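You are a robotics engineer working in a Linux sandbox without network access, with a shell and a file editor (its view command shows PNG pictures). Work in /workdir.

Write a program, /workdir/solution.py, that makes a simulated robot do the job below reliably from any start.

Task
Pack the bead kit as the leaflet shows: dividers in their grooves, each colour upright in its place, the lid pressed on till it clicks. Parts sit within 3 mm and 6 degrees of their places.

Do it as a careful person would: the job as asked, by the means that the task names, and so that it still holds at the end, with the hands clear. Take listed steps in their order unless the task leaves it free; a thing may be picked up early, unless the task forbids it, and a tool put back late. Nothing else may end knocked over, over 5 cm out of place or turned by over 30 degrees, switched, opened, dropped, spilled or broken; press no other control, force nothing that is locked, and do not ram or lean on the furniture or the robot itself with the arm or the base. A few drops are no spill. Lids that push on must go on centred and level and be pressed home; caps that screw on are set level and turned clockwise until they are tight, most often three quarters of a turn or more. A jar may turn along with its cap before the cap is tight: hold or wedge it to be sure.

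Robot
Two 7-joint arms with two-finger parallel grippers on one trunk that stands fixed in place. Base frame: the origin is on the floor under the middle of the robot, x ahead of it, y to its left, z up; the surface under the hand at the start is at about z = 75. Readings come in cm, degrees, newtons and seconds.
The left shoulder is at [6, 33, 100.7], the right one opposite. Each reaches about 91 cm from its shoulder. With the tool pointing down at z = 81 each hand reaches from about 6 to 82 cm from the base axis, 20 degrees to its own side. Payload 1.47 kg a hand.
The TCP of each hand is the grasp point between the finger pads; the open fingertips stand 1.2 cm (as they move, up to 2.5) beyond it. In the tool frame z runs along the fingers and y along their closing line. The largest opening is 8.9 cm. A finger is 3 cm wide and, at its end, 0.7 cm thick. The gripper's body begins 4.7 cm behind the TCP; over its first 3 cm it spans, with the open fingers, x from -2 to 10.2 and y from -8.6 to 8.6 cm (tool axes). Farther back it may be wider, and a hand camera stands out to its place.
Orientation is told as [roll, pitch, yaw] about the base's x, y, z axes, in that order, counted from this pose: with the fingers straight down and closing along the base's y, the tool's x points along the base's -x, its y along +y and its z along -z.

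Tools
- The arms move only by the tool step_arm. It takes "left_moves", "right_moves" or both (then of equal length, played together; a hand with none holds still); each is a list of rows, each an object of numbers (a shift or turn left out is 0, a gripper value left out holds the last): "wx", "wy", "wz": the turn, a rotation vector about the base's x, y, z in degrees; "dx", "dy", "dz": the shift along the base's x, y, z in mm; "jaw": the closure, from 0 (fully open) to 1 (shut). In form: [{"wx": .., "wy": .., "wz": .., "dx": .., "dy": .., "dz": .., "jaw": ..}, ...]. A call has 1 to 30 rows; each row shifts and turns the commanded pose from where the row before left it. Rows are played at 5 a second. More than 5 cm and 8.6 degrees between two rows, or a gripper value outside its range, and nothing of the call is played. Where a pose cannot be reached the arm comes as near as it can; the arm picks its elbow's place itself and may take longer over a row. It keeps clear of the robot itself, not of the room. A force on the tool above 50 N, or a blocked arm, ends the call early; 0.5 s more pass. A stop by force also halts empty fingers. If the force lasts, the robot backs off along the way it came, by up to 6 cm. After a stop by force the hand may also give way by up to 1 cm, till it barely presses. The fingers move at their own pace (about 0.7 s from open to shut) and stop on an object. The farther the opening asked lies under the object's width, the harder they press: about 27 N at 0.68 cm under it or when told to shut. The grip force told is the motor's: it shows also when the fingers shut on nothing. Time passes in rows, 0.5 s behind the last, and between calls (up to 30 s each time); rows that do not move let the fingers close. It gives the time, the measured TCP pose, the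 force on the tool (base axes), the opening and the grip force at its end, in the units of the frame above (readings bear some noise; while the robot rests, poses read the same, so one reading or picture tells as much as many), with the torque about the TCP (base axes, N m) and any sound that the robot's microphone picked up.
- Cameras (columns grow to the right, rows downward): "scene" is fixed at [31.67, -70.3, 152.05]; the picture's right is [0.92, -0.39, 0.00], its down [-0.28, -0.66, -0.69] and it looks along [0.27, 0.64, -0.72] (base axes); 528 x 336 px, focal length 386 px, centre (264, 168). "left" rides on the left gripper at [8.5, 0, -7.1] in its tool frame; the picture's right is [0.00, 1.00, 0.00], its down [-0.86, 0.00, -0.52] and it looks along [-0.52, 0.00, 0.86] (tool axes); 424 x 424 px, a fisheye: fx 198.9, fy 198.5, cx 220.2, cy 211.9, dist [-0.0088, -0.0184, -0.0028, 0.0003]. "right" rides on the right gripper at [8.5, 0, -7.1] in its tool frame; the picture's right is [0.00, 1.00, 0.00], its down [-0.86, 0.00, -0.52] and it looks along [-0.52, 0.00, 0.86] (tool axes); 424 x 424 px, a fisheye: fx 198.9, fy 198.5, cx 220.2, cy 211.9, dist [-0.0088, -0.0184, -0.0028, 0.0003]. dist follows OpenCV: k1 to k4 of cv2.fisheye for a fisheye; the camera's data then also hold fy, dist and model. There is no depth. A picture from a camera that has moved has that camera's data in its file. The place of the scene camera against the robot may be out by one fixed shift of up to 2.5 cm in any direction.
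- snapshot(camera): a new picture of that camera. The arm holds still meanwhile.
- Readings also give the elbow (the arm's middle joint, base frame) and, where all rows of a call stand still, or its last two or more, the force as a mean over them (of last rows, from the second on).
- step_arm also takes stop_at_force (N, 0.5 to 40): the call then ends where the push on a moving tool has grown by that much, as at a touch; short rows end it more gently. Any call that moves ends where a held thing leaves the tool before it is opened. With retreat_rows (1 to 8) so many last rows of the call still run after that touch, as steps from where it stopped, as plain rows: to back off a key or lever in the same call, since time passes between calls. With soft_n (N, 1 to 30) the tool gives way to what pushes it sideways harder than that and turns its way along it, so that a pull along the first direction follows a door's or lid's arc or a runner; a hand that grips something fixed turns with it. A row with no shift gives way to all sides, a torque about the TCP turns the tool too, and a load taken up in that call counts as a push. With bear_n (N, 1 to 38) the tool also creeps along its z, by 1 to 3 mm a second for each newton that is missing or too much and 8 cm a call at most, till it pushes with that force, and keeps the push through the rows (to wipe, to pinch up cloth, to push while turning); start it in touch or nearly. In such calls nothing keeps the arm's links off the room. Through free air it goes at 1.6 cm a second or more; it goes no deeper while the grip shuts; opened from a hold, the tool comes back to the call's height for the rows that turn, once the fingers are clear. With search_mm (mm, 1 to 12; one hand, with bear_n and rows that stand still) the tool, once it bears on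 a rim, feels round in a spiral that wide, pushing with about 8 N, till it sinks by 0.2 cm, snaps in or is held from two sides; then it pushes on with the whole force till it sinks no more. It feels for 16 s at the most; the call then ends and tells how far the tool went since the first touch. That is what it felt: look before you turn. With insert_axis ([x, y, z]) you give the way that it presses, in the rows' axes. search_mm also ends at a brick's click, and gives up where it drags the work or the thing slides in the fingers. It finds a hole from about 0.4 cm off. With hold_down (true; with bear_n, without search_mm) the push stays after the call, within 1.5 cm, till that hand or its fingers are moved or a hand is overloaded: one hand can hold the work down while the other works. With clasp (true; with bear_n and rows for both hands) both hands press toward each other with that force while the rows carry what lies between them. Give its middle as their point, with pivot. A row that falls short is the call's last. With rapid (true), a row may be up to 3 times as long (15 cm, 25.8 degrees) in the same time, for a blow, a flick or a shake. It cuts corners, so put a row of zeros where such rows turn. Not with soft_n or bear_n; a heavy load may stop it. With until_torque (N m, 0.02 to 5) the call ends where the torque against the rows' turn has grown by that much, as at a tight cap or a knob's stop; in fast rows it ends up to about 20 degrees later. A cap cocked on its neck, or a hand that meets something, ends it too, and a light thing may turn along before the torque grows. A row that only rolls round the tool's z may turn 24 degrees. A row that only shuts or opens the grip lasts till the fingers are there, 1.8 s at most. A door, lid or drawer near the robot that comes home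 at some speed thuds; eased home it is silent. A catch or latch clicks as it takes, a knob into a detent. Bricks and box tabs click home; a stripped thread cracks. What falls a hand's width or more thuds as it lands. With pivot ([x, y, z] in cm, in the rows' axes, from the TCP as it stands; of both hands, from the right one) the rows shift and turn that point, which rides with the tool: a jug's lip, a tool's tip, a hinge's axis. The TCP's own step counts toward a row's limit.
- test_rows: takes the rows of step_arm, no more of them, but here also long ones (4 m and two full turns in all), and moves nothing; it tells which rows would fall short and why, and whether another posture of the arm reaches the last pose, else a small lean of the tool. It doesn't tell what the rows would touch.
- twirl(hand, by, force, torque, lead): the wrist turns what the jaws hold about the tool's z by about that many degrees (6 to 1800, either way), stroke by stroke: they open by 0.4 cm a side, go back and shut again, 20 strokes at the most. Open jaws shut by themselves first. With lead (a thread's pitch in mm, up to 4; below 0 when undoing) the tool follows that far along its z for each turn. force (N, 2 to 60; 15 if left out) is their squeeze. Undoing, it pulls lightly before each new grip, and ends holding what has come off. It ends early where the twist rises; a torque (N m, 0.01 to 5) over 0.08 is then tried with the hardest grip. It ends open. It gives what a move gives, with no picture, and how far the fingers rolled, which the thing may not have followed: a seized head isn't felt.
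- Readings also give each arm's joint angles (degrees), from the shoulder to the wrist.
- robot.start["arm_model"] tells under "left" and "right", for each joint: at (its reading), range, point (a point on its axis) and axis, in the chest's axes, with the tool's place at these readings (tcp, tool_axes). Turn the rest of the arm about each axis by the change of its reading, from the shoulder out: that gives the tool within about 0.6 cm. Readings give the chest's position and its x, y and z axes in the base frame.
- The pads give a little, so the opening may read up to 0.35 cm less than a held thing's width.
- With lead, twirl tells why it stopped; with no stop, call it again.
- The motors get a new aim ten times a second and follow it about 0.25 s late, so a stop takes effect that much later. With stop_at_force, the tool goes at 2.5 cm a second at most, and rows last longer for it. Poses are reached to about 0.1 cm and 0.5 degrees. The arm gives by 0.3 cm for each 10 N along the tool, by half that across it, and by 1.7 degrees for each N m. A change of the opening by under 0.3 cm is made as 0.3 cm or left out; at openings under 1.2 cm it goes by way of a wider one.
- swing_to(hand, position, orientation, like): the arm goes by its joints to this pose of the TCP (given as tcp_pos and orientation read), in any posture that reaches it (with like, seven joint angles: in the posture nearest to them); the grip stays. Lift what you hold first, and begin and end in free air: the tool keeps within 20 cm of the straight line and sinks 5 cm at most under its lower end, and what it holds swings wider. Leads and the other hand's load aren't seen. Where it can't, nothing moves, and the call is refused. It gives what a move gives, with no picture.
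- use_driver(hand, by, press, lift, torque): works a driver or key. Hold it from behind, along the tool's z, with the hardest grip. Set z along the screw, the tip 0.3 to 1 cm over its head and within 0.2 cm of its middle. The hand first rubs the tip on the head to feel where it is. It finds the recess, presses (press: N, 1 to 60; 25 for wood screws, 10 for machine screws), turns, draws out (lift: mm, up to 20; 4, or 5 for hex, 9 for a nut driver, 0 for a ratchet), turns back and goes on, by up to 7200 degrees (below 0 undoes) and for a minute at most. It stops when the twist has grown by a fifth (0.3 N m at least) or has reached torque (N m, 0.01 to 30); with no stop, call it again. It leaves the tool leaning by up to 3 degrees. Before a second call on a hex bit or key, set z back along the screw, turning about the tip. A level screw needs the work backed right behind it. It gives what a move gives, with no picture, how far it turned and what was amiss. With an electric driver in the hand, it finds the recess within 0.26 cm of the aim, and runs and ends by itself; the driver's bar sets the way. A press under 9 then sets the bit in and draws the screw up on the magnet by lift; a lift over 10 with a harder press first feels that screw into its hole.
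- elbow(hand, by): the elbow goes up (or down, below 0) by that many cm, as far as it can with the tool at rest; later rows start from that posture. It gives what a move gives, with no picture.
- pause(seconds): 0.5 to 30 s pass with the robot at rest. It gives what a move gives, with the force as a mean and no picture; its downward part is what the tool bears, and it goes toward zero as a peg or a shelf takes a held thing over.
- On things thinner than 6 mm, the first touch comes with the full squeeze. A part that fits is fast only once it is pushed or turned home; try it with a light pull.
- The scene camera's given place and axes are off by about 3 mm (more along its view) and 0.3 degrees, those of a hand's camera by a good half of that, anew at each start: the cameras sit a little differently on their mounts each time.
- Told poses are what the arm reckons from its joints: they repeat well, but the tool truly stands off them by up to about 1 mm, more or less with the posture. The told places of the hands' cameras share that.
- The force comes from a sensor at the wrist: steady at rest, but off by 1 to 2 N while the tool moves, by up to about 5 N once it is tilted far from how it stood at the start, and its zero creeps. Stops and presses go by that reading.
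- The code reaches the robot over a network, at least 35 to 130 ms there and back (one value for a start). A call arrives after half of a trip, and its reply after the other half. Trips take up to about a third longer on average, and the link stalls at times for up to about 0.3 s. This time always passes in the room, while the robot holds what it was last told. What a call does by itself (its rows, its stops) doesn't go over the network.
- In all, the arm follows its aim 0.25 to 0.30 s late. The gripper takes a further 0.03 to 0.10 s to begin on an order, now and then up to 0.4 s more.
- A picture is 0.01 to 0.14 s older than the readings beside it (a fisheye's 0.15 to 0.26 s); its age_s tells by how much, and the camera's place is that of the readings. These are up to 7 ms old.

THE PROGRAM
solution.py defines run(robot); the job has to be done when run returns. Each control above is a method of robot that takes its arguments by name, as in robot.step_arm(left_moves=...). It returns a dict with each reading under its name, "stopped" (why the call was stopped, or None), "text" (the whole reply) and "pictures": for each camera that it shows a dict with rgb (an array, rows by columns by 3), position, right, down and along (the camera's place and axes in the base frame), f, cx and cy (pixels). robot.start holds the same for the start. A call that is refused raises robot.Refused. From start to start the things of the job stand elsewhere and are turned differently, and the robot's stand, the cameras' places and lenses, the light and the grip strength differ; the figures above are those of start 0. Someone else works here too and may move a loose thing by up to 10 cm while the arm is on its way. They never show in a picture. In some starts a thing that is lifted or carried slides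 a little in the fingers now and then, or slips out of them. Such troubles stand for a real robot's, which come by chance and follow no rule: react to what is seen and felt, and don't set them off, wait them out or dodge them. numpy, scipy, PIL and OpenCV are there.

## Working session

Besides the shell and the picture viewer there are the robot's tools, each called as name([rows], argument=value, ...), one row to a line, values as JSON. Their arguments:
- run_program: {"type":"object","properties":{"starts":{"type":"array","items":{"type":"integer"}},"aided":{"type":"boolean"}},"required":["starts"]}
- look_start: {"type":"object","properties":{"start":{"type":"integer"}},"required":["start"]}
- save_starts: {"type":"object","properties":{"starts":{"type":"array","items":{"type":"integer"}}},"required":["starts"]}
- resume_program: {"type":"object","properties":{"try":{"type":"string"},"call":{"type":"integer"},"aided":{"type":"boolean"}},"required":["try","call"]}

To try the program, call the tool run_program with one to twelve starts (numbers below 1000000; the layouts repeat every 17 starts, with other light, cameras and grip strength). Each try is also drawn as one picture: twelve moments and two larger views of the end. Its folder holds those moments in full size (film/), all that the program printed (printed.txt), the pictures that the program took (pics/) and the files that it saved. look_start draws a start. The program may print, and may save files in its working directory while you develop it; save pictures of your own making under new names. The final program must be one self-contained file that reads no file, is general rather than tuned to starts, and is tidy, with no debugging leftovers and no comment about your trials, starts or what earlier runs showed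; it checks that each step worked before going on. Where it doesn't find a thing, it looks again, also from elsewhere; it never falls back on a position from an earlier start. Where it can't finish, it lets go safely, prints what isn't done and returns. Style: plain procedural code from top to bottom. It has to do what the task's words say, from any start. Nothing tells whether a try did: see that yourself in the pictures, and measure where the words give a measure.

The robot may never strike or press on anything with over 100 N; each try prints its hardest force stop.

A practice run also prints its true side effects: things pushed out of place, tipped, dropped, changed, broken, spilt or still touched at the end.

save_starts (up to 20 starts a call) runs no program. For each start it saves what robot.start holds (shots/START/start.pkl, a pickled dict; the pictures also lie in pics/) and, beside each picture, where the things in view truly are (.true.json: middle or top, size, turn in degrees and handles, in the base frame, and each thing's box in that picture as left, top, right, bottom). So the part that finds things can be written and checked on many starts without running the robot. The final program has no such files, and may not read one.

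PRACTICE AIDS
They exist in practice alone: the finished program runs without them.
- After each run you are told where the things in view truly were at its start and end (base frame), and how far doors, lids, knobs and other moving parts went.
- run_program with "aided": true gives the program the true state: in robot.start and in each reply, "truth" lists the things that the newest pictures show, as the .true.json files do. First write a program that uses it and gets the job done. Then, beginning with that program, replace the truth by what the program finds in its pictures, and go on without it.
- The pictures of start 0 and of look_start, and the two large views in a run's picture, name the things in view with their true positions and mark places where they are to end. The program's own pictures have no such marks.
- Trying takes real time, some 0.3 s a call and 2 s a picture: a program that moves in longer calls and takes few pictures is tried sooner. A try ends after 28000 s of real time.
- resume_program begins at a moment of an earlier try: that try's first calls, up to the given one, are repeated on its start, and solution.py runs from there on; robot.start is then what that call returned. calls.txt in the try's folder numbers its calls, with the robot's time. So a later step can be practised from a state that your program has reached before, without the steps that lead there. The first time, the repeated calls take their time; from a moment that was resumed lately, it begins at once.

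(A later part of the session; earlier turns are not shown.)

```bash
cd /workdir && sed -n 333,372p src/4_job.py; cat src/1_head.py; cat tmp/build.sh; cat src/3_motion.py
```

```text
        hand, handy = grip_stray(stray, placed + state['racks'][index + 1:])
        if handy and stray['lying']:
            hand, stray['lying'] = hand_over(hand), False
        set_on_lid(hand, stray)
        if handy:
            return np.r_[stray['pose'][:3], stray['pose'][5] - 90]
    raise Setback('the stray divider will not stand up')


def put_divider(index):
    if state['stale'] and divider_is_home(index):
        return
    length, pose = length_of(index), recover_divider(index) if state['stale'] else None
    if pose is None:
        pose = search(lambda pics: next((pose for pose in find_dividers(pics, length) if all(
            np.linalg.norm(pose[:2] - taken[:2]) > 1.5 for taken in state['taken'])), None))
    insert_divider(pick_divider(pose, length, groove_of(index)), index)
    state['taken'].append(pose)
    if not divider_is_home(index):
        raise Setback('the divider is not in its grooves')


# ---------------------------------------------------------------- packs and reels

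def cell_of(index):
    return from_kit([ROW * (0.5 - index // 5), CELL * (2 - index % 5), FLOOR + HEIGHT / 2])


def note_rounds(pics):
    """Notes the packs and reels that are still to be packed, leaving out false finds."""
    wanted = [kind for index, kind in enumerate(LEAFLET) if index not in state['packed']]
    known = [cell_of(index) for index in state['packed']]
    state['lid'], state['loose'] = find_lid(pics), []
    for kind in dict.fromkeys(wanted):
        things = find_rounds(pics, kind)
        for thing in things:
            thing['quality'] -= sum(0.15 for missed in state['missed'] if missed['kind'] == kind
                                    and np.linalg.norm(missed['centre'] - thing['centre']) < 2)
        for thing in sorted(things, key=lambda thing: -thing['quality']):
            if (kind in wanted and thing['quality'] > 0.45
"""Packs the bead kit: dividers, then packs and reels in the leaflet's order, then the lid.

Lengths are in cm and angles in degrees. A pose is [x, y, z, roll, pitch, yaw], and a flat pose
[x, y, z, yaw]. The kit frame has its origin in the middle of the box, its x across the box, away
from the robot, and its y along it.
"""
from contextlib import suppress
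from itertools import product

import cv2
import numpy as np
from scipy.ndimage import gaussian_filter1d
from scipy.optimize import least_squares, minimize
from scipy.spatial.transform import Rotation

# The leaflet: back row, then front row, each from left to right.
LEAFLET = ['red', 'orange', 'yellow', 'green', 'reel', 'reel', 'pink', 'purple', 'blue', 'teal']
# For each colour: the cap's hue, spread of hue and saturation, then the beads' hue, spread of hue
# and least saturation.
COLOURS = {'red': (-1, 11, 0.72, 3, 13, 0.15), 'orange': (25, 9, 0.77, 22, 11, 0.15),
           'yellow': (48, 11, 0.76, 47, 13, 0.15), 'green': (131, 22, 0.58, 125, 26, 0.1),
           'teal': (173, 18, 0.68, 170, 20, 0.1), 'blue': (222, 18, 0.68, 224, 20, 0.1),
           'purple': (271, 22, 0.54, 274, 26, 0.1), 'pink': (-19, 11, 0.47, -12, 17, 0.12)}

# The kit and its work mat.
TABLE, MAT, FLOOR, HOLDER, RIM = 75.0, 76.2, 76.6, 77.1, 79.8
MAT_MIDDLE, MAT_HALF = -3.6, (15.6, 35.7)
BOX_HALF, WALL = (5.205, 12.555), 0.22
LID_HALF, LID_PLATE, LID_HANDLE, HANDLE_HALF = (5.55, 12.9), 1.42, 3.6, (0.6, 3.3)
LONG, SHORT, DIVIDER_HEIGHT = 24.4, 9.7, 2.0
CELL, ROW = 4.9, 5.0
RADIUS, HEIGHT, HUB = 1.6, 3.0, 0.4
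# How a pack may rest: its tilt, the step of the search round it, and how far it is trusted.
TILTS = [(0, 360, 1.0), (28, 45, 0.97), (58, 45, 0.9), (90, 30, 1.0), (180, 360, 0.95)]

# The robot.
SHOULDER = {'left': np.array([6.0, 33.0]), 'right': np.array([6.0, -33.0])}
SIDE = {'left': 1, 'right': -1}
FULL_OPENING = 8.88
TIP, FINGER = 2.46, 0.85
WRIST, REACH, CROSSING = 27.0, 69.8, 18.0
TRAVEL = 86.0
MEETING, APART = np.array([50.0, 0.0, 96.0]), 5.2
UP = np.array([0.0, 0.0, 1.0])

state = {}


class Setback(Exception):
    """A step didn't work out; the hand lets go, looks again and has another try."""
#!/bin/bash
# build.sh [final | inject WHAT]
cd /workdir
cat src/[1-9]_*.py > solution.py
[ "$1" = final ] || sed "s/^_INJECT = ''/_INJECT = '$2'/" src/devtail.py >> solution.py
python -m py_compile solution.py && wc -l solution.py


# ---------------------------------------------------------------- moving and looking

def call(control, **arguments):
    try:
        state['reading'] = getattr(state['robot'], control)(**arguments)
    except state['robot'].Refused as refusal:
        raise Setback('the robot refused: %s' % refusal)
    return state['reading']['stopped']


def opening_of(hand):
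    return state['reading'][hand + '_opening']


def pose_of(hand):
    """The measured [x, y, z, roll, pitch, yaw], with the yaw counted as the wrist is wound."""
    reading = state['reading']
    pose = np.r_[reading[hand + '_tcp_pos'] + state['lift'][hand], reading[hand + '_orientation']]
    wound = azimuth(hand, pose) + SIDE[hand] * (180 + reading[hand + '_joint angles'][6])
    pose[5] = wound + wrap(pose[5] - wound)
    return pose


def azimuth(hand, place):
    return bearing(place[:2] - SHOULDER[hand])


def wrist_yaw(hand, place, yaw, period=360):
    """The same yaw, give or take whole periods, within the wrist's range at this place."""
    beyond = (SIDE[hand] * (yaw - azimuth(hand, place)) + 20) % period - 20
    return azimuth(hand, place) + SIDE[hand] * beyond


def stretch(hand, place, yaw=0, pitch=0):
    """The level distance from the shoulder to the wrist."""
    wrist = place[:2] + WRIST * np.sin(np.radians(pitch)) * heading(yaw)[:2]
    return np.linalg.norm(wrist - SHOULDER[hand])


def strain(hand, place, yaw=0, pitch=0, margin=0):
    """How far a place lies beyond the hand's reach, or within the other arm's room."""
    beyond = max(stretch(hand, place, yaw, pitch) - REACH, -SIDE[hand] * place[1] - CROSSING)
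    return max(beyond + margin, 0)


def nearer_hand(place):
    return min(SIDE, key=lambda hand: stretch(hand, place))


def hand_for(*places):
    """The hand at work if it reaches all these places, else the one that reaches them best."""
    return min(SIDE, key=lambda hand: (max(strain(hand, place) for place in places),
                                       hand != state['busy']))


def tool_pose(tips, yaw, pitch=0):
    """The pose that puts the middle of the fingertips at a place."""
    return np.r_[tips - TIP * tool_axes([0, pitch, yaw])[2], 0, pitch, yaw]


def play(hand, goal, step, opening=None, rest=1, **options):
    """Sends the rows from the hand's aim to the goal. Returns why the call stopped, or None."""
    start = state['aim'][hand]
    way = goal - start
    count = int(np.ceil(max(np.linalg.norm(way[:3]) / step, np.linalg.norm(way[3:]) / 8, 1)))
    if count + rest > 30:
        return (play(hand, start + way / 2, step, opening, 0, **options)
                or play(hand, goal, step, None, rest, **options))
    turns = Rotation.from_euler('xyz', np.linspace(start, goal, count + 1)[:, 3:], degrees=True)
    shift = way[:3] * 10 / count
    rows = [dict(zip(('dx', 'dy', 'dz', 'wx', 'wy', 'wz'), map(float, (*shift, *turn))))
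            for turn in (turns[1:] * turns[:-1].inv()).as_rotvec(degrees=True)]
    if opening is not None:
        rows[0]['jaw'] = float(np.clip(1 - opening / FULL_OPENING, 0, 1))
    stopped = call('step_arm', **{hand + '_moves': rows + [{'dx': 0}] * rest}, **options)
    state['aim'][hand] = pose_of(hand) if stopped else np.array(goal)
    if stopped and 'left the tool' in stopped:
        raise Setback('it slipped out of the fingers')
    return stopped


def move(hand, goal, step=3.0, opening=None, rest=1):
    """Goes to a pose through free air and checks that the hand got there."""
    for _ in range(3):
        if play(hand, goal, step, opening, rest):
            raise Setback('the arm met something')
        state['aim'][hand] = goal = np.array(goal)
        miss = pose_of(hand) - goal
        if np.linalg.norm(miss[:3]) < 0.35 and np.linalg.norm(miss[3:]) < 1.2:
            return
        state['aim'][hand] = goal + miss
        if abs(state['reading'][hand + '_joint angles'][0]) > 170:
            straighten(hand)
    raise Setback('the pose is out of reach')


def raised(pose, by):
    return pose + [0, 0, by, 0, 0, 0]


def drawn_back(pose, by):
    return np.r_[pose[:3] - by * tool_axes(pose[3:])[2], pose[3:]]


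def rise(hand, z, step=1.5):
    aim = state['aim'][hand]
    if aim[2] < z - 0.05:
        move(hand, raised(aim, z - aim[2]), step, rest=0)


def straighten(hand):
    """Swings a twisted arm back to elbow up, where it is clear of the wall and reaches best."""
    if abs(state['reading'][hand + '_joint angles'][2]) < 35:
        return
    pose = state['aim'][hand].copy()
    pose[1:3] = SIDE[hand] * max(SIDE[hand] * pose[1], 8), max(pose[2], TRAVEL + 6)
    play(hand, pose, 2.0, rest=0)
    way = SIDE[hand] * azimuth(hand, pose)
    wrist = np.clip(SIDE[hand] * pose[5] - way - 180, -170, 170)
    call('swing_to', hand=hand, position=(pose[:3] - state['lift'][hand]).tolist(),
         orientation=wrap(pose[3:]).tolist(), like=[-float(way), 15, 0, 110, 0, 55, float(wrist)])
    call('pause', seconds=0.5)
    state['aim'][hand] = pose_of(hand)


def travel(hand, goal, opening=None, step=3.0):
    """Goes up, across and down to a pose, once the other hand is out of the way."""
    if state['busy'] not in (None, hand):
        park(state['busy'])
    state['busy'] = hand
    rise(hand, TRAVEL - 1)
    straighten(hand)
    above = raised(goal, max(TRAVEL - 1 - goal[2], 0))
    move(hand, above, step, opening, 1 if above[2] > goal[2] else 2)
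    if above[2] > goal[2]:
        move(hand, goal, 1.5, rest=2)


def park(hand):
    rise(hand, TRAVEL + 2)
    straighten(hand)
    aim, place = state['aim'][hand], np.array([58, SIDE[hand] * 35, 94])
    if abs(aim[1]) > abs(place[1]):
        move(hand, np.r_[(aim[:3] + place) / 2, aim[3:]], rest=0)
    move(hand, np.r_[place, 0, 0, SIDE[hand] * 60], rest=0)
    state['busy'] = None


def line_up(hand, goal):
    """Comes down to a pose in short stages that take out what the arm is off sideways."""
    for height in (0.8, 0.4, 0.0):
        error = pose_of(hand) - state['aim'][hand]
        state['aim'][hand] += error * [1, 1, 0, 1, 1, 1]
        if play(hand, raised(goal, height), 1.0, stop_at_force=4):
            return


def lower(hand, z, force=3, step=0.3):
    """Goes straight down to a height, or to a touch. Tells whether it touched."""
    aim = state['aim'][hand]
    return play(hand, raised(aim, z - aim[2]), step, stop_at_force=force) is not None


def wiggle(hand, goal, size):
    """Bears down lightly while sweeping about a pose: along the fingers, across them and round."""
    swing = size * np.array([0.5, 1, 0.5, 0, -0.5, -1, -0.5, 0])[:, None]
    ways = heading(goal[5]), heading(goal[5] + 90), UP / 2
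    path = np.concatenate([swing * way for way in ways] + [np.zeros((4, 3))])
    steps = np.diff(path, axis=0, prepend=[(state['aim'][hand] - goal)[:3] * [1, 1, 0]]) * 10
    rows = [dict(zip(('dx', 'dy', 'wz'), map(float, step))) for step in steps]
    stopped = call('step_arm', **{hand + '_moves': rows}, bear_n=3)
    state['aim'][hand][:3] = [*goal[:2], pose_of(hand)[2]]
    if stopped:
        state['aim'][hand] = pose_of(hand)
        raise Setback('it is stuck')


def feel_in(hand, goal, clear, allowed, beyond=0.3):
    """Lowers a held part to a pose, wiggling it where it is held up. Tells whether it went in.

    The part is clear of everything at that far above the pose, and in when it stops within the
    allowed height of it.
    """
    line_up(hand, raised(goal, clear))
    for size in (0, 0.12, 0.2, 0.2, 0.3):
        if size:
            wiggle(hand, goal, size)
        lower(hand, goal[2] - beyond, 2 if size else 3)
        if pose_of(hand)[2] <= goal[2] + allowed:
            return True
        state['aim'][hand][2] = pose_of(hand)[2]
    return False


def nudge(hand, top, way, yaw):
    """Slides a thing some way with the shut fingertips on its top. Returns that top's height."""
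    travel(hand, tool_pose(top + 1.5 * UP, yaw), opening=0)
    if lower(hand, top[2] + TIP - 0.5, 2):
        play(hand, state['aim'][hand], 1, rest=2, bear_n=2.5)
        goal = state['aim'][hand] + np.r_[way[:2], np.zeros(4)]
        play(hand, goal, max(np.linalg.norm(way) / 26, 0.06), rest=3, bear_n=2.5)
    state['aim'][hand][2] = height = pose_of(hand)[2]
    rise(hand, TRAVEL - 1)
    return height - TIP


def set_opening(hand, opening):
    jaw = float(np.clip(1 - opening / FULL_OPENING, 0, 1))
    call('step_arm', **{hand + '_moves': [{'jaw': jaw}, {'dx': 0}]})
    return opening_of(hand)


def grip(hand, centre, least, most):
    """Shuts the fingers on a thing and notes where its centre is in the tool's frame."""
    if not least < set_opening(hand, 0) < most:
        raise Setback('the fingers missed it')
    pose = pose_of(hand)
    state['held'] = tool_axes(pose[3:]) @ (centre - pose[:3]) * [1, 0, 1]
    state['width'], state['source'] = opening_of(hand), pose


def carrying_pose(hand, centre, yaw, pitch):
    """The pose that brings the held thing's centre to a place."""
    if opening_of(hand) < state['width'] / 2:
        raise Setback('it is no longer in the fingers')
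    return np.r_[centre - state['held'] @ tool_axes([0, pitch, yaw]), 0, pitch, yaw]


def release(hand, opening):
    state['held'] = None
    set_opening(hand, opening)


def let_go(hand):
    """After a setback: puts back whatever the hand still holds, and lifts the hand clear."""
    with suppress(Setback):
        if state['held'] is not None and opening_of(hand) > state['width'] / 2:
            travel(hand, raised(state['source'], 3))
            feel_in(hand, state['source'], 1.5, 0.4, 1.5)
    state['held'] = None
    with suppress(Setback):
        if state['reading'][hand + '_grip_force'] > 5:
            set_opening(hand, opening_of(hand) + 0.8)
        aim = state['aim'][hand]
        play(hand, raised(aim, max(TRAVEL - aim[2], 0)), 1.5)


def look(hand):
    raw = state['robot'].snapshot(camera=hand)['pictures'][hand]
    raw, tool = dict(raw, position=raw['position'] + state['lift'][hand]), pose_of(hand)
    axes = tool_axes(tool[3:])
    mount = state['mount'].setdefault(hand, axes @ (raw['position'] - tool[:3]))
    tool[:3] = raw['position'] - mount @ axes
    cast = state['cast'].setdefault(hand, colour_cast(raw))
    return prepare(raw, tool, opening_of(hand), state['error'][hand], cast)


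def view_pose(hand, x, y, z, turn=35):
    """A pose for looking down from a place of the kit frame, drawn into the arm's easy reach."""
    place = from_kit([x, y, z])
    way = azimuth(hand, place)
    place[:2] = SHOULDER[hand] + np.clip(stretch(hand, place), 38, 63) * heading(way)[:2]
    return np.r_[place, 0, 0, way + SIDE[hand] * turn]
```

```bash
cd /workdir && cat src/2_vision.py
```

```text
# ---------------------------------------------------------------- geometry

def heading(yaw):
    return np.array([np.cos(np.radians(yaw)), np.sin(np.radians(yaw)), 0.0])


def bearing(vector):
    return np.degrees(np.arctan2(vector[1], vector[0]))


def wrap(angle, period=360):
    return (angle + period / 2) % period - period / 2


def turned(vectors, yaw):
    return np.asarray(vectors, float) @ np.array([heading(yaw), heading(yaw + 90), UP])


def frame(angles):
    """The axes of a frame that is turned by [roll, pitch, yaw], as rows."""
    return Rotation.from_euler('xyz', angles, degrees=True).as_matrix().T


def tool_axes(angles):
    return frame(angles) * [[-1], [1], [-1]]


def grid(xs, ys, z):
    return np.stack(np.broadcast_arrays(xs[:, None], ys[None, :], z), -1)


def from_kit(points):
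    return turned(points, state['box'][3]) + [*state['box'][:2], 0]


def to_kit(points):
    return turned(np.subtract(points, [*state['box'][:2], 0]), -state['box'][3])


def outside(places, pose, half):
    """How far places lie outside a rectangle at a flat pose; below zero within it."""
    beyond = abs(turned(places - pose[:3], -pose[3])[..., :2]) - half
    return np.linalg.norm(np.maximum(beyond, 0), axis=-1) + np.minimum(beyond.max(-1), 0)


def in_box(place, margin=0):
    return outside(place, state['box'], BOX_HALF) < margin


def off_mat(place):
    return outside(to_kit(place), np.array([MAT_MIDDLE, 0, MAT, 0]), MAT_HALF)


def kit_area(margin, step, z):
    """An even grid of places over the mat and a margin round it."""
    xs, ys = [np.arange(-half - margin, half + margin, step) for half in MAT_HALF]
    return from_kit(grid(xs + MAT_MIDDLE, ys, z))


def descend(misfit, start, steps, limit):
    simplex = np.vstack([start, start + np.diag(steps)])
    options = {'initial_simplex': simplex, 'xatol': 0.01, 'fatol': 1e-3, 'maxfev': limit}
    return minimize(misfit, start, method='Nelder-Mead', options=options)


# ---------------------------------------------------------------- pictures

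def project(pic, points):
    """The pixels of base-frame points in a hand camera's picture."""
    x, y, z = np.moveaxis((points - pic['position']) @ pic['axes'].T, -1, 0)
    radius = np.hypot(x, y) + 1e-9
    angle = np.minimum(np.arctan2(radius, z), 1.3)
    scale = angle * np.polyval([*pic['dist'][::-1], 1], angle ** 2) / radius
    return np.stack([pic['cx'] + pic['f'] * scale * x, pic['cy'] + pic['fy'] * scale * y], -1)


def sample(pic, image, points):
    """The image's values at a two-dimensional array of points; NaN where they aren't seen."""
    pixels = project(pic, points).astype(np.float32)
    return cv2.remap(image, pixels, None, cv2.INTER_LINEAR, borderValue=(np.nan,) * 4)


def gripper_mask(pic, opening):
    """True where the picture shows the gripper or lies outside the lens's circle."""
    rows, columns = np.indices(pic['rgb'].shape[:2])
    mask = np.hypot(columns - pic['cx'], rows - pic['cy']) > 205
    mask = (mask | (rows > pic['cy'] + 96)).astype(np.uint8)
    tip = TIP - 1.26 * (opening / FULL_OPENING) ** 3.2
    finger = [(-0.1, 0.25), (0.9, 0.25), (1.5, -1.3), (-0.1, -4.2), (2.0, -4.2)]
    for side in (1, -1):
        corners = [(x, side * (opening / 2 + y), tip + z) for x in (-1.7, 1.7) for y, z in finger]
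        pixels = project(pic, pic['tool'][:3] + np.array(corners) @ tool_axes(pic['tool'][3:]))
        cv2.fillConvexPoly(mask, cv2.convexHull(np.int32(np.round(pixels))), 1)
    return mask > 0


def covered(pic, middle, half, heights):
    """1 where the picture shows a rectangle of the kit frame at one of these heights, else 0."""
    mask = np.zeros(pic['value'].shape, np.float32)
    corners = np.array([(1, 1), (1, -1), (-1, -1), (-1, 1)]) * half + [middle, 0]
    border = np.linspace(corners, np.roll(corners, -1, 0), 40, axis=1).reshape(-1, 2)
    for z in heights:
        pixels = project(pic, from_kit(np.c_[border, np.full(len(border), z)]))
        cv2.fillPoly(mask, [np.int32(np.round(pixels))], 1)
    return mask


def colour_cast(raw):
    """The colour that the mat's grey has in this camera, judged by the gripper's housing."""
    row, column = int(raw['cy']) + 150, int(raw['cx'])
    cast = raw['rgb'][row - 20:row + 20, column - 50:column + 50].mean((0, 1)) * [1.02, 1, 1.047]
    return np.float32(cast / cast.mean())


def corrected(pic, error):
    """The picture with its camera shifted (3 numbers), turned (3) and zoomed (per cent)."""
    turn, zoom = Rotation.from_rotvec(error[3:6], degrees=True).as_matrix(), 1 + error[6] / 100
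    return dict(pic, position=pic['position'] + error[:3] @ pic['axes'], axes=turn @ pic['axes'],
                f=pic['f'] * zoom, fy=pic['fy'] * zoom)


def prepare(raw, tool, opening, error, cast):
    """Adds a picture's hue, saturation and brightness, all relative to the mat's dark grey."""
    axes = np.array([raw['right'], raw['down'], raw['along']])
    pic = corrected(dict(raw, tool=tool, axes=axes), error)
    rgb = raw['rgb'] / cast
    hidden = gripper_mask(pic, opening)
    greys = np.where(hidden, np.float32(np.nan), rgb.mean(2))
    if 'box' in state:
        on_mat = sample(pic, greys, kit_area(0, 0.5, MAT))
        greys = on_mat if np.isfinite(on_mat).sum() > 200 else greys
    rgb /= np.nanpercentile(greys, 27) + 1
    hsv = cv2.cvtColor(rgb, cv2.COLOR_RGB2HSV)
    hsv[hidden] = np.nan
    pic['hue'], pic['saturation'], pic['value'] = cv2.split(hsv)
    pic['white'] = pic['value'] * (1 - pic['saturation'])
    pic['dark'] = -rgb.mean(2)
    pic['rosy'] = pic['white'] + rgb @ np.float32([2, -4, 2])
    return pic


def ramp(values, low, high):
    return np.clip((values - low) / (high - low), 0, 1)


def hue_match(pic, hue, spread):
    return ramp(abs(wrap(pic['hue'] - hue)), spread + 3, spread - 3)


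def box_pink(pic):
    return (ramp(abs(wrap(pic['hue'] + 15)), 50, 35) * ramp(pic['saturation'], 0.08, 0.14)
            * ramp(pic['value'], 1.2, 1.6))


# ---------------------------------------------------------------- box, lid and dividers

def find_rectangles(pics, maps, area, half, margin, yaws, count=1):
    """Where rectangles stand out most in maps of the pictures: a list of (contrast, flat pose).

    The area is an even grid of places; each place takes the mean of the maps that show it.
    """
    views = np.array([sample(pic, image, area) for pic, image in zip(pics, maps)])
    mean = np.float32(np.nansum(views, 0) / np.maximum(np.isfinite(views).sum(0), 1))
    step = area[1, 0] - area[0, 0]
    size = int((max(half) + margin) / np.linalg.norm(step)) + 1
    offsets = grid(*[np.arange(-size, size + 1) * np.linalg.norm(step)] * 2, 0)
    scores = []
    for yaw in yaws:
        beyond = (abs(turned(offsets, bearing(step) - yaw)[..., :2]) - half).max(-1)
        inner, ring = beyond <= 0, (beyond > margin / 3) & (beyond <= margin)
        kernel = np.float32(inner / inner.sum() - ring / ring.sum())
        scores.append(cv2.filter2D(mean, -1, kernel, borderType=cv2.BORDER_CONSTANT))
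    score, choice = np.max(scores, 0), np.argmax(scores, 0)
    found = []
    for _ in range(count):
        peak = np.unravel_index(score.argmax(), score.shape)
        yaw = yaws[choice[peak]]
        found.append((float(score[peak]), np.array([*area[peak], yaw])))
        beyond = abs(turned(area - area[peak], -yaw)[..., :2]) - half
        score[(beyond < np.maximum(half, margin)).all(-1)] = -1
    return found


def rectangle(half, spacing=0.4):
    """Points on a rectangle's outline and their outward normals."""
    points, normals = [], []
    for axis in (0, 1):
        span = max(half[1 - axis] - 0.6, 0.03)
        for along in np.linspace(-span, span, max(int(2 * span / spacing), 6)):
            for sign in (1, -1):
                normals.append(sign * np.eye(3)[axis])
                points.append(half[axis] * normals[-1] + along * np.eye(3)[1 - axis])
    return np.array(points), np.array(normals)


def laid(outline, pose):
    return pose[:3] + turned(outline[0], pose[3]), turned(outline[1], pose[3])


def find_edges(pic, image, points, normals, overhang, width):
    """Seeks the edge of a bright thing on a darker ground within some pixels of an outline.

    Sides that face the camera by more than the overhang aren't used. For each point it returns
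    whether it is seen, whether it has an edge, the edge's shift in pixels, and the pixels per cm.
    """
    pixels = project(pic, points + 0.1 * normals) - project(pic, points)
    density = np.maximum(10 * np.linalg.norm(pixels, axis=1), 1)
    steps = np.arange(-width - 2, width + 2.1, 0.125)
    lines = points[:, None] + steps[:, None] * (normals / density[:, None])[:, None]
    profile = sample(pic, image, lines)
    seen = np.isfinite(profile).all(1) & (((points - pic['position']) * normals).sum(1) > -overhang)
    fall = -gaussian_filter1d(np.nan_to_num(profile), 6, order=1)[:, 16:-16]
    return seen, seen & (fall.max(1) > 0.01), steps[16:-16][fall.argmax(1)], density


def fit_outline(pic, image, outline, pose, reach, free=(0, 1, 3), overhang=0.3):
    """Refines a flat pose from the edges that lie within reach pixels of an outline.

    Returns the pose and the share of the seen points that agree with it, in the worse direction.
    """
    pose, free = np.array(pose, float), list(free)
    for width in (reach, reach, 4, 3):
        points, normals = laid(outline, pose)
        seen, found, shift, density = find_edges(pic, image, points, normals, overhang, width)
        swing = np.radians((np.cross(UP, points - pose[:3]) * normals).sum(1))
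        effect = np.c_[normals, swing][:, free] * density[:, None]
        weight = found * 1.0
        for scale in (6, 4, 2, 1, 0.7, 0.7, 0.7):
            matrix = (effect.T * weight) @ effect + 0.01 * np.eye(len(free))
            change = np.linalg.solve(matrix, (effect.T * weight) @ shift)
            miss = shift - effect @ change
            weight = found / (1 + (miss / scale) ** 2)
        pose[free] += change
    agree = found & (abs(miss) < 1.5)
    sides = [side for side in abs(outline[1][:, :2].T) > 0.5 if side.any()]
    return pose, min((agree & side).sum() / max((seen & side).sum(), 5) for side in sides)


def fit_box(pic, reach):
    return fit_outline(pic, pic['rosy'], rectangle(BOX_HALF), state['box'], reach)


def fingertips(tool):
    """The outline that the shut fingertips show to their camera."""
    marks = [mark for side in (1, -1) for t in np.linspace(0, 1, 20) for mark in (
        ((-1.37, side * (0.22 + 0.25 * t), 0), (-1, 0, 0)),
        ((-1.5, side * 0.62, 0.15 + 0.6 * t), (0, side, 0)))]
    return laid(np.swapaxes(marks, 0, 1), np.r_[tool[:3] + TIP * tool_axes(tool[3:])[2], tool[5]])


def fit_camera(pics):
    """A camera's error, from pictures of the box; in the first, the shut fingers show against it.

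    Returns the error and the share of the edges that agree with it, in the worst picture.
    """
    def sights(x):
        box = laid(rectangle(BOX_HALF), state['box'] + [x[7], x[8], 0, x[9]])
        return ([(corrected(pic, x), pic['rosy'], *box, 0.3) for pic in pics]
                + [(corrected(pics[0], x), pics[0]['dark'], *fingertips(pics[0]['tool']), 99)])

    def misses(x):
        return [((project(pic, points) - pixels) * across).sum(1)[found]
                for (pic, _, points, _, _), (found, pixels, across) in zip(sights(x), edges)]

    x, doubt = np.zeros(10), np.array([0.3, 0.3, 0.3, 0.4, 0.4, 0.4, 0.3, 9, 9, 9])
    for width in (10, 10, 5, 3):
        edges = []
        for pic, image, points, normals, overhang in sights(x):
            _, found, shift, density = find_edges(pic, image, points, normals, overhang, width)
            along = project(pic, points + 0.1 * np.cross(UP, normals)) - project(pic, points)
            along /= np.linalg.norm(along, axis=1, keepdims=True) + 1e-9
            pixels = project(pic, points + normals * (shift / density)[:, None])
            edges.append((found, pixels, along[:, ::-1] * [1, -1]))
        x = least_squares(lambda x: np.concatenate(misses(x) + [x / doubt]), x,
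                          loss='soft_l1', f_scale=0.7).x
    return x[:7], min((abs(miss) < 1.2).sum() / max(len(miss), 30) for miss in misses(x))


def thin_lines(pic):
    """Thin bright colourless lines, such as a divider's top edge."""
    white = np.nan_to_num(pic['white'])
    thin = white - cv2.morphologyEx(white, cv2.MORPH_OPEN, np.ones((6, 6), np.uint8))
    return cv2.dilate(ramp(thin, 0.4, 1.2), np.ones((3, 3))) * ramp(pic['saturation'], 0.2, 0.12)


def on_rack(pics, pose, length):
    """Tells whether wooden rails run along the foot of a divider; a mere glint has none."""
    rails = grid(np.linspace(-0.6, 0.6, 9), np.linspace(1 - length / 2, length / 2 - 1, 20), -1.3)
    wood = np.array([sample(pic, hue_match(pic, 33, 15) * ramp(pic['saturation'], 0.25, 0.4),
                            pose[:3] + turned(rails, pose[3])) for pic in pics])
    return np.quantile(np.nansum(wood, (0, 1)) / (np.isfinite(wood).sum((0, 1)) + 1), 0.3) > 0.04


def find_dividers(pics, length):
    """The dividers of this length that stand in their racks, the nearest to the box first."""
    yaws = state['box'][3] + (0 if length == LONG else 90) + np.arange(-4, 5, 2)
    maps, area = [thin_lines(pic) for pic in pics], kit_area(1.5, 0.15, MAT + DIVIDER_HEIGHT)
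    found = find_rectangles(pics, maps, area, (0.3, length / 2), 1.4, yaws, 8)
    poses = [pose for contrast, pose in found
             if contrast > 0.3 and not in_box(pose[:3], 1.5) and on_rack(pics, pose, length)]
    return sorted(poses, key=lambda pose: np.linalg.norm(to_kit(pose[:3])[:2]))


def fit_divider_sides(pic, pose, length, free=(0, 1, 3)):
    """Refines a divider's pose from the two long sides of its top edge."""
    points, normals = rectangle((0.1, length / 2), 0.2)
    sides = normals[:, 1] == 0
    return fit_outline(pic, pic['white'], (points[sides], normals[sides]), pose, 4, free, 99)


def find_lid(pics):
    """The lid's pose, found by the pink handle on its grey plate, or None."""
    area = kit_area(6, 0.25, MAT + LID_HANDLE)
    handles = find_rectangles(pics, [box_pink(pic) for pic in pics], area, HANDLE_HALF, 1.6,
                              np.arange(-90, 90, 5), 10)
    plate = grid(*[np.linspace(1 - half, half - 1, 15) for half in LID_HALF], 0)
    for contrast, pose in handles:
        pose[2] = MAT + LID_PLATE
        points = pose[:3] + turned(plate, pose[3])
        shades = np.array([sample(pic, pic['white'], points) for pic in pics])
        grey = ((shades > 1.15) & (shades < 2.1)).sum() / (np.isfinite(shades).sum() + 1)
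        on_mat = abs(to_kit(pose[:3])[1]) < MAT_HALF[1] - LID_HALF[0]
        if contrast > 0.35 and grey > 0.7 and on_mat and not in_box(pose[:3], 2):
            return pose
    return None


def fit_lid(pic):
    """The lid's pose in a close picture: first from its handle, then from its plate's outline."""
    pose, above = find_lid([pic]), np.array([0, 0, LID_HANDLE - LID_PLATE, 0])
    if pose is None:
        raise Setback('the lid is not where it was')
    handle, quality = fit_outline(pic, pic['rosy'], rectangle(HANDLE_HALF, 0.2), pose + above, 8)
    if quality < 0.5:
        raise Setback('the handle of the lid is not clear to see')
    pose, quality = fit_outline(pic, pic['white'], rectangle(LID_HALF), handle - above, 4)
    return pose if quality > 0.4 and np.linalg.norm(pose[:2] - handle[:2]) < 0.4 else handle - above


def find_handle_at_box(pics):
    """The pose of the handle's top if the lid rests on the box or right beside it, else None."""
    maps = [box_pink(pic) * ramp(pic['value'], 1.8, 2.3) * ramp(pic['saturation'], 0.42, 0.33)
            for pic in pics]
    span, yaws = np.arange(-20, 15, 0.25), state['box'][3] + np.arange(-30, 31, 5)
    peaks = [find_rectangles(pics, maps, from_kit(grid(span, span, z)), HANDLE_HALF, 1.6, yaws)[0]
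             for z in MAT + LID_HANDLE + np.arange(0, 3.6, 0.5)]
    contrast, pose = max(peaks, key=lambda peak: peak[0])
    return pose if contrast > 0.62 and in_box(pose[:3], LID_HALF[0] + 1.5) else None


# ---------------------------------------------------------------- stray dividers

def divider_white(pic):
    return cv2.GaussianBlur(ramp(pic['white'], 1.1, 3.0) * (1 - box_pink(pic)), (3, 3), 0.7)


def strip_contrast(pics, maps, pose, outline, gap):
    """By how much a strip at a pose is brighter than what lies a gap beyond its outline."""
    points, normals = outline
    inner = points - normals * min(gap, points[:, 1].max())
    places = pose[:3] + np.array([inner, points + gap * normals]) @ frame(pose[3:])
    steps = np.array([np.subtract(*sample(pic, image, places)) for pic, image in zip(pics, maps)])
    steps = np.nansum(steps, 0) / (np.isfinite(steps).sum(0) + 0.5)
    sides = [steps[normals[:, 1] == side].mean() for side in (1, -1, 0)]
    return 0.7 * np.mean(sides) + 0.3 * min(sides[:2])


def fit_stray(pics, pose, length):
    """The divider near a pose: whether it lies, and the pose of its upper face or top edge."""
    maps, fits = [divider_white(pic) for pic in pics], []
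    for lying, slope in product((False, True), (0, 175 / length, -175 / length)):
        outline = rectangle((length / 2, DIVIDER_HEIGHT / 2 + 0.05 if lying else 0.1), length / 16)
        scale = np.array([1, 1, 1, 30 if lying else 0.001, 100 / length, 100 / length])
        guess = np.r_[pose[:3], 0, slope, pose[-1]] / scale
        for gap in (0.7, 0.4, 0.2):
            fit = descend(lambda x: -strip_contrast(pics, maps, x * scale, outline, gap),
                          guess, [gap] * 6, 150)
            guess = fit.x
        fits.append({'contrast': -fit.fun, 'lying': lying, 'pose': guess * scale, 'length': length})
    return max(fits, key=lambda fit: fit['contrast'])


def among(pose, length, dividers):
    """Tells whether a top edge at this pose runs along one of these standing dividers."""
    line = pose[:3] + np.outer([-0.3, 0, 0.3], length * heading(pose[-1]))
    return any(outside(line, top, (0.7, size / 2)).min() < 0
               and abs(wrap(pose[-1] - top[3] - 90, 180)) < 15
               and -1.5 < pose[2] - top[2] < (0.4 if size == length else 3)
               for top, size in dividers)


def is_stray(fit, dividers, least):
    known = not fit['lying'] and among(fit['pose'], fit['length'], dividers)
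    return fit['contrast'] > least and not known


def find_strays(pics, length, dividers):
    """What may be a divider of this length on the mat, lid or box, other than these; best first."""
    maps = [covered(pic, MAT_MIDDLE + 1.5, np.subtract(MAT_HALF, [2.5, 1]), [MAT])
            * np.maximum(divider_white(pic), thin_lines(pic)) for pic in pics]
    peaks = [peak for z in (MAT + 0.4, MAT + 2.2, RIM - 0.4, RIM + 0.8) for peak in find_rectangles(
        pics, maps, kit_area(0, 0.25, z), (length / 2, 0.3), 1.4, np.arange(-90, 90, 7.5), 8)]
    fits = [fit_stray(pics, pose, length) for contrast, pose in peaks
            if contrast > 0.12 and not among(pose, length, dividers)]
    strays = []
    for fit in sorted(fits, key=lambda fit: -fit['contrast']):
        if is_stray(fit, dividers, 0.1) and all(
                np.linalg.norm(fit['pose'][:3] - other['pose'][:3]) > 3 for other in strays):
            strays.append(fit)
    return strays


def top_side(pics, stray):
    """1 if a lying divider's top edge is on the side of its pose's y, else -1, by its notches."""
    pose, short = stray['pose'], stray['length'] == SHORT
    along = np.arange(-0.8, 0.81, 0.05) + (0 if short else CELL / 2)
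    dips = []
    for side in (1, -1):
        places = pose[:3] + grid(along, side * np.array([0.35, 0.55, 0.75]), 0) @ frame(pose[3:])
        lines = [sample(pic, divider_white(pic), places).mean(1) for pic in pics]
        dips.append(np.nansum([np.median(line) - line.min() for line in lines]))
    return 1 if (dips[0] < dips[1]) == short else -1


# ---------------------------------------------------------------- packs and reels

def round_model(kind, spacing, grow=0.0):
    """Surface points of a pack or reel about its middle: places, normals times area, levels."""
    radius, top = RADIUS + grow, HEIGHT / 2 + grow
    taper = 0.0 if kind == 'reel' or grow else 0.14
    rings = []
    rows = round(2 * top / spacing)
    for z in (np.arange(rows) + 0.5) * 2 * top / rows - top:
        level = float(abs(z) < 1.25) if kind == 'reel' else 1.0 if z > 0.8 else 0.5
        slope = taper if z < 0.8 else 0.0
        rings.append((radius + slope * (z - 0.8), z, 1, -slope, 2 * top / rows, level))
    for end, size in ((1, radius), (-1, radius - 2.3 * taper)):
        rows = round(size / spacing)
        for r in (np.arange(rows) + 0.5) * size / rows:
            level = float(r < HUB and end > 0) if kind == 'reel' else 1.0 if end > 0 else 0.5
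            rings.append((r, end * top, 0, end, size / rows, level))
    points, patches, levels = [], [], []
    for r, z, outward, upward, width, level in rings:
        count = max(round(2 * np.pi * r / spacing / 1.5), 6)
        for angle in (np.arange(count) + len(points) * 0.618) * 360 / count:
            points.append(r * heading(angle) + z * UP)
            patches.append((outward * heading(angle) + upward * UP) * width * 2 * np.pi * r / count)
            levels.append(level)
    return np.array(points), np.array(patches), np.array(levels)


def hub_dots(pic):
    """Small bright spots with dark grey all round them, such as a reel's hub."""
    value = cv2.GaussianBlur(np.nan_to_num(pic['value'], nan=3), (3, 3), 0.6)
    grey = ramp(cv2.blur(np.nan_to_num(pic['saturation']), (7, 7)), 0.25, 0.15)
    dots = []
    for radius in (3, 4, 6, 9):
        ring = cv2.circle(np.zeros((2 * radius + 1,) * 2, np.uint8), (radius, radius), radius, 1)
        around = cv2.dilate(value, ring)
        dots.append(ramp(value - around, 0.1, 0.35) * ramp(around, 1.9, 1.6))
    return np.max(dots, 0) * grey


def round_evidence(pic, kind, place):
    """Four maps: the level that the model predicts, its background, foreign colour, and hubs."""
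    saturation = pic['saturation']
    if kind == 'reel':
        level = ramp(pic['value'] + 2 * np.minimum(saturation, 0.15), 1.2, 1.65)
        hubs = hub_dots(pic)
        table = [1 - covered(pic, MAT_MIDDLE, np.add(MAT_HALF, doubt), [MAT])
                 for doubt in (0.8, -0.5)]
        ground = np.clip(np.nan_to_num(level), *table)
        window = int(4.2 * pic['f'] / np.linalg.norm(place - pic['position']))
        wide = cv2.morphologyEx(np.nan_to_num(abs(level - ground), nan=1), cv2.MORPH_OPEN,
                                np.ones((window, window), np.uint8))
        ground += wide * (1 - 2 * ground)
        foreign = ramp(saturation * pic['value'], 0.3, 0.5)
        box, grey = covered(pic, 0, BOX_HALF, [RIM]) > 0, ramp(saturation, 0.17, 0.11)
        ground[box], foreign[box] = (level + grey)[box], 0.5 * (1 - grey[box])
    else:
        cap_hue, cap_spread, cap_saturation, hue, spread, low = COLOURS[kind]
        if kind == 'pink':
            low += 0.1 * covered(pic, 0, np.add(BOX_HALF, 0.2), np.linspace(MAT, RIM, 4))
        body = ramp(saturation, low, low + 0.12) * hue_match(pic, hue, spread)
        cap = ramp(saturation / cap_saturation, 0.68, 0.9) * hue_match(pic, cap_hue, cap_spread)
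        level = np.maximum(cap, (body + cap) / 2) * ramp(pic['value'], 0.3, 0.5)
        foreign = ramp(saturation, 0.45, 0.6) * (1 - hue_match(pic, cap_hue, cap_spread + 4))
        ground = hubs = np.zeros_like(level)
    return cv2.GaussianBlur(np.float32(np.dstack([level, ground, foreign, hubs])), (3, 3), 0.7)


def in_sight(points, views):
    """False for points behind the box's walls or in the gloom between its dividers."""
    height = points[..., 2]
    at_rim = points + views * (np.maximum(RIM - height, 0) / views[..., 2])[..., None]
    return np.where(in_box(points), in_box(at_rim) & (height > FLOOR + 1.7), ~in_box(at_rim))


def round_scores(pics, maps, model, centres, axes):
    """For each pose: the evidence that the model explains, and all evidence within its outline."""
    first = np.cross(axes, [0.31, 0.17, 0.93])
    first /= np.linalg.norm(first, axis=1, keepdims=True)
    frames = np.stack([first, np.cross(axes, first), axes], 1)
    points, patches = centres[:, None] + model[0] @ frames, model[1] @ frames
    explained = present = 0
    for pic, image in zip(pics, maps):
        view = pic['position'] - points
        weight = 400 * np.maximum((patches * view).sum(-1), 0) / (view ** 2).sum(-1) ** 1.5
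        if in_box(centres[0], 6):
            weight *= in_sight(points, view)
        level, ground, foreign, hubs = np.moveaxis(sample(pic, image, points), -1, 0)
        signal = (level - ground) ** 2
        bonus = 10 * hubs * model[2] * (model[1][:, 2] > 0)
        explained += np.nansum(weight * (signal - (level - model[2]) ** 2 - foreign + bonus), 1)
        present += np.nansum(weight * signal, 1)
    return explained, present


def axis_of(tilt, yaw):
    return np.sin(np.radians(tilt)) * heading(yaw) + np.cos(np.radians(tilt)) * UP


def fit_round(pics, kind, place, spacing=0.2):
    """The pose of the pack or reel near a place, with its quality: the share that it explains."""
    maps = [round_evidence(pic, kind, place) for pic in pics]
    coarse, model = round_model(kind, 0.4), round_model(kind, spacing)
    shifts = np.arange(-1.2, 1.3, 0.6)
    centres = place + np.concatenate([grid(shifts, shifts, z) for z in (-0.7, 0.5)]).reshape(-1, 3)

    def gain(centre, tilt, yaw):
        sunk = max((MAT if off_mat(centre) < -0.5 else TABLE) + HEIGHT / 2 - 0.2 - centre[2], 0)
        astray = max(np.linalg.norm(centre - place) - 3, 0) + sunk
        explained = round_scores(pics, maps, model, centre[None], axis_of(tilt, yaw)[None])[0][0]
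        return explained - 10 * astray

    fits = []
    for tilt, step, trust in TILTS:
        yaws = np.arange(0, 360, step)
        table = np.array([round_scores(pics, maps, coarse, centres,
                                       np.tile(axis_of(tilt, yaw), (len(centres), 1)))[0]
                          for yaw in yaws])
        turn, shift = np.unravel_index(table.argmax(), table.shape)
        fit = descend(lambda x: -gain(x[:3], tilt, 30 * x[3]), [*centres[shift], yaws[turn] / 30],
                      [0.4, 0.4, 0.6, 0.5], 30 / spacing)
        if tilt % 90 and abs(off_mat(fit.x[:3])) > 2.5:
            trust *= 0.85
        fits.append((-fit.fun * trust, tilt, fit.x[:3], 30 * fit.x[3]))
    _, tilt, centre, yaw = max(fits, key=lambda fit: fit[0])
    levels = np.array([FLOOR] if in_box(centre) else [TABLE, MAT, MAT + LID_PLATE])
    levels += RADIUS if tilt == 90 else HEIGHT / 2
    z = levels[abs(levels - centre[2]).argmin()]
    if tilt % 90 == 0 and abs(z - centre[2]) < 0.9:
        fit = descend(lambda x: -gain(np.r_[x, z], tilt, yaw), centre[:2], [0.2, 0.2], 60)
        centre = np.r_[fit.x, z]
    halo = round_model(kind, 0.4, 1.0)
    around = round_scores(pics, maps, halo, centre[None], axis_of(tilt, yaw)[None])[1][0]
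    explained = gain(centre, tilt, yaw)
    return {'kind': kind, 'centre': centre, 'tilt': tilt, 'yaw': yaw, 'gain': explained,
            'quality': explained / (around + 0.3) * (1.4 if in_box(centre) else 1)}


def fit_top(pic, kind, centre):
    """The centre of an upright pack or reel from its cap's or hub's edge, and the fit's quality."""
    if kind == 'reel':
        radius, image, marks = HUB, pic['value'], hub_dots(pic)
    else:
        radius, image = RADIUS - 0.05, pic['value'] * pic['saturation']
        marks = ramp(round_evidence(pic, kind, centre)[..., 0], 0.6, 1) * image
    area = centre + grid(*[np.arange(-3.5, 3.55, 0.1)] * 2, HEIGHT / 2)
    [(contrast, top)] = find_rectangles([pic], [marks], area, (0.8 * radius,) * 2, radius / 2, [0])
    normals = np.array([heading(angle) for angle in range(0, 360, 10)])
    top, quality = fit_outline(pic, image, (radius * normals, normals), top, 6, (0, 1),
                               99 if kind == 'reel' else 1)
    return top[:3] - HEIGHT / 2 * UP, quality * (contrast > 0.1)


def find_rounds(pics, kind):
    """The likely packs or reels of a kind in the pictures, on the table or on top of the box."""
    maps = [round_evidence(pic, kind, pic['position'] - 25 * UP) for pic in pics]
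    blobs = [abs(image[..., 0] - image[..., 1]) - image[..., 2] for image in maps]
    over_box = from_kit(grid(np.arange(-9, 9, 0.4), np.arange(-16, 16, 0.4), RIM + 1.3))
    peaks = find_rectangles(pics, blobs, kit_area(13, 0.4, MAT + 1.5), (1.5, 1.5), 2.0, [0],
                            16 if kind == 'reel' else 4)
    peaks += find_rectangles(pics, blobs, over_box, (1.5, 1.5), 2.0, [0], 2)
    places = [pose[:3] for contrast, pose in peaks if contrast > 0.06]
    if kind == 'reel':
        hubs = [image[..., 3] for image in maps]
        peaks = find_rectangles(pics, hubs, kit_area(13, 0.25, MAT + 2.5), (0.9, 0.9), 2.0, [0], 6)
        places += [pose[:3] - UP for contrast, pose in peaks if contrast > 0.01]
    return [fit_round(pics, kind, place, 0.4) for place in places]
```

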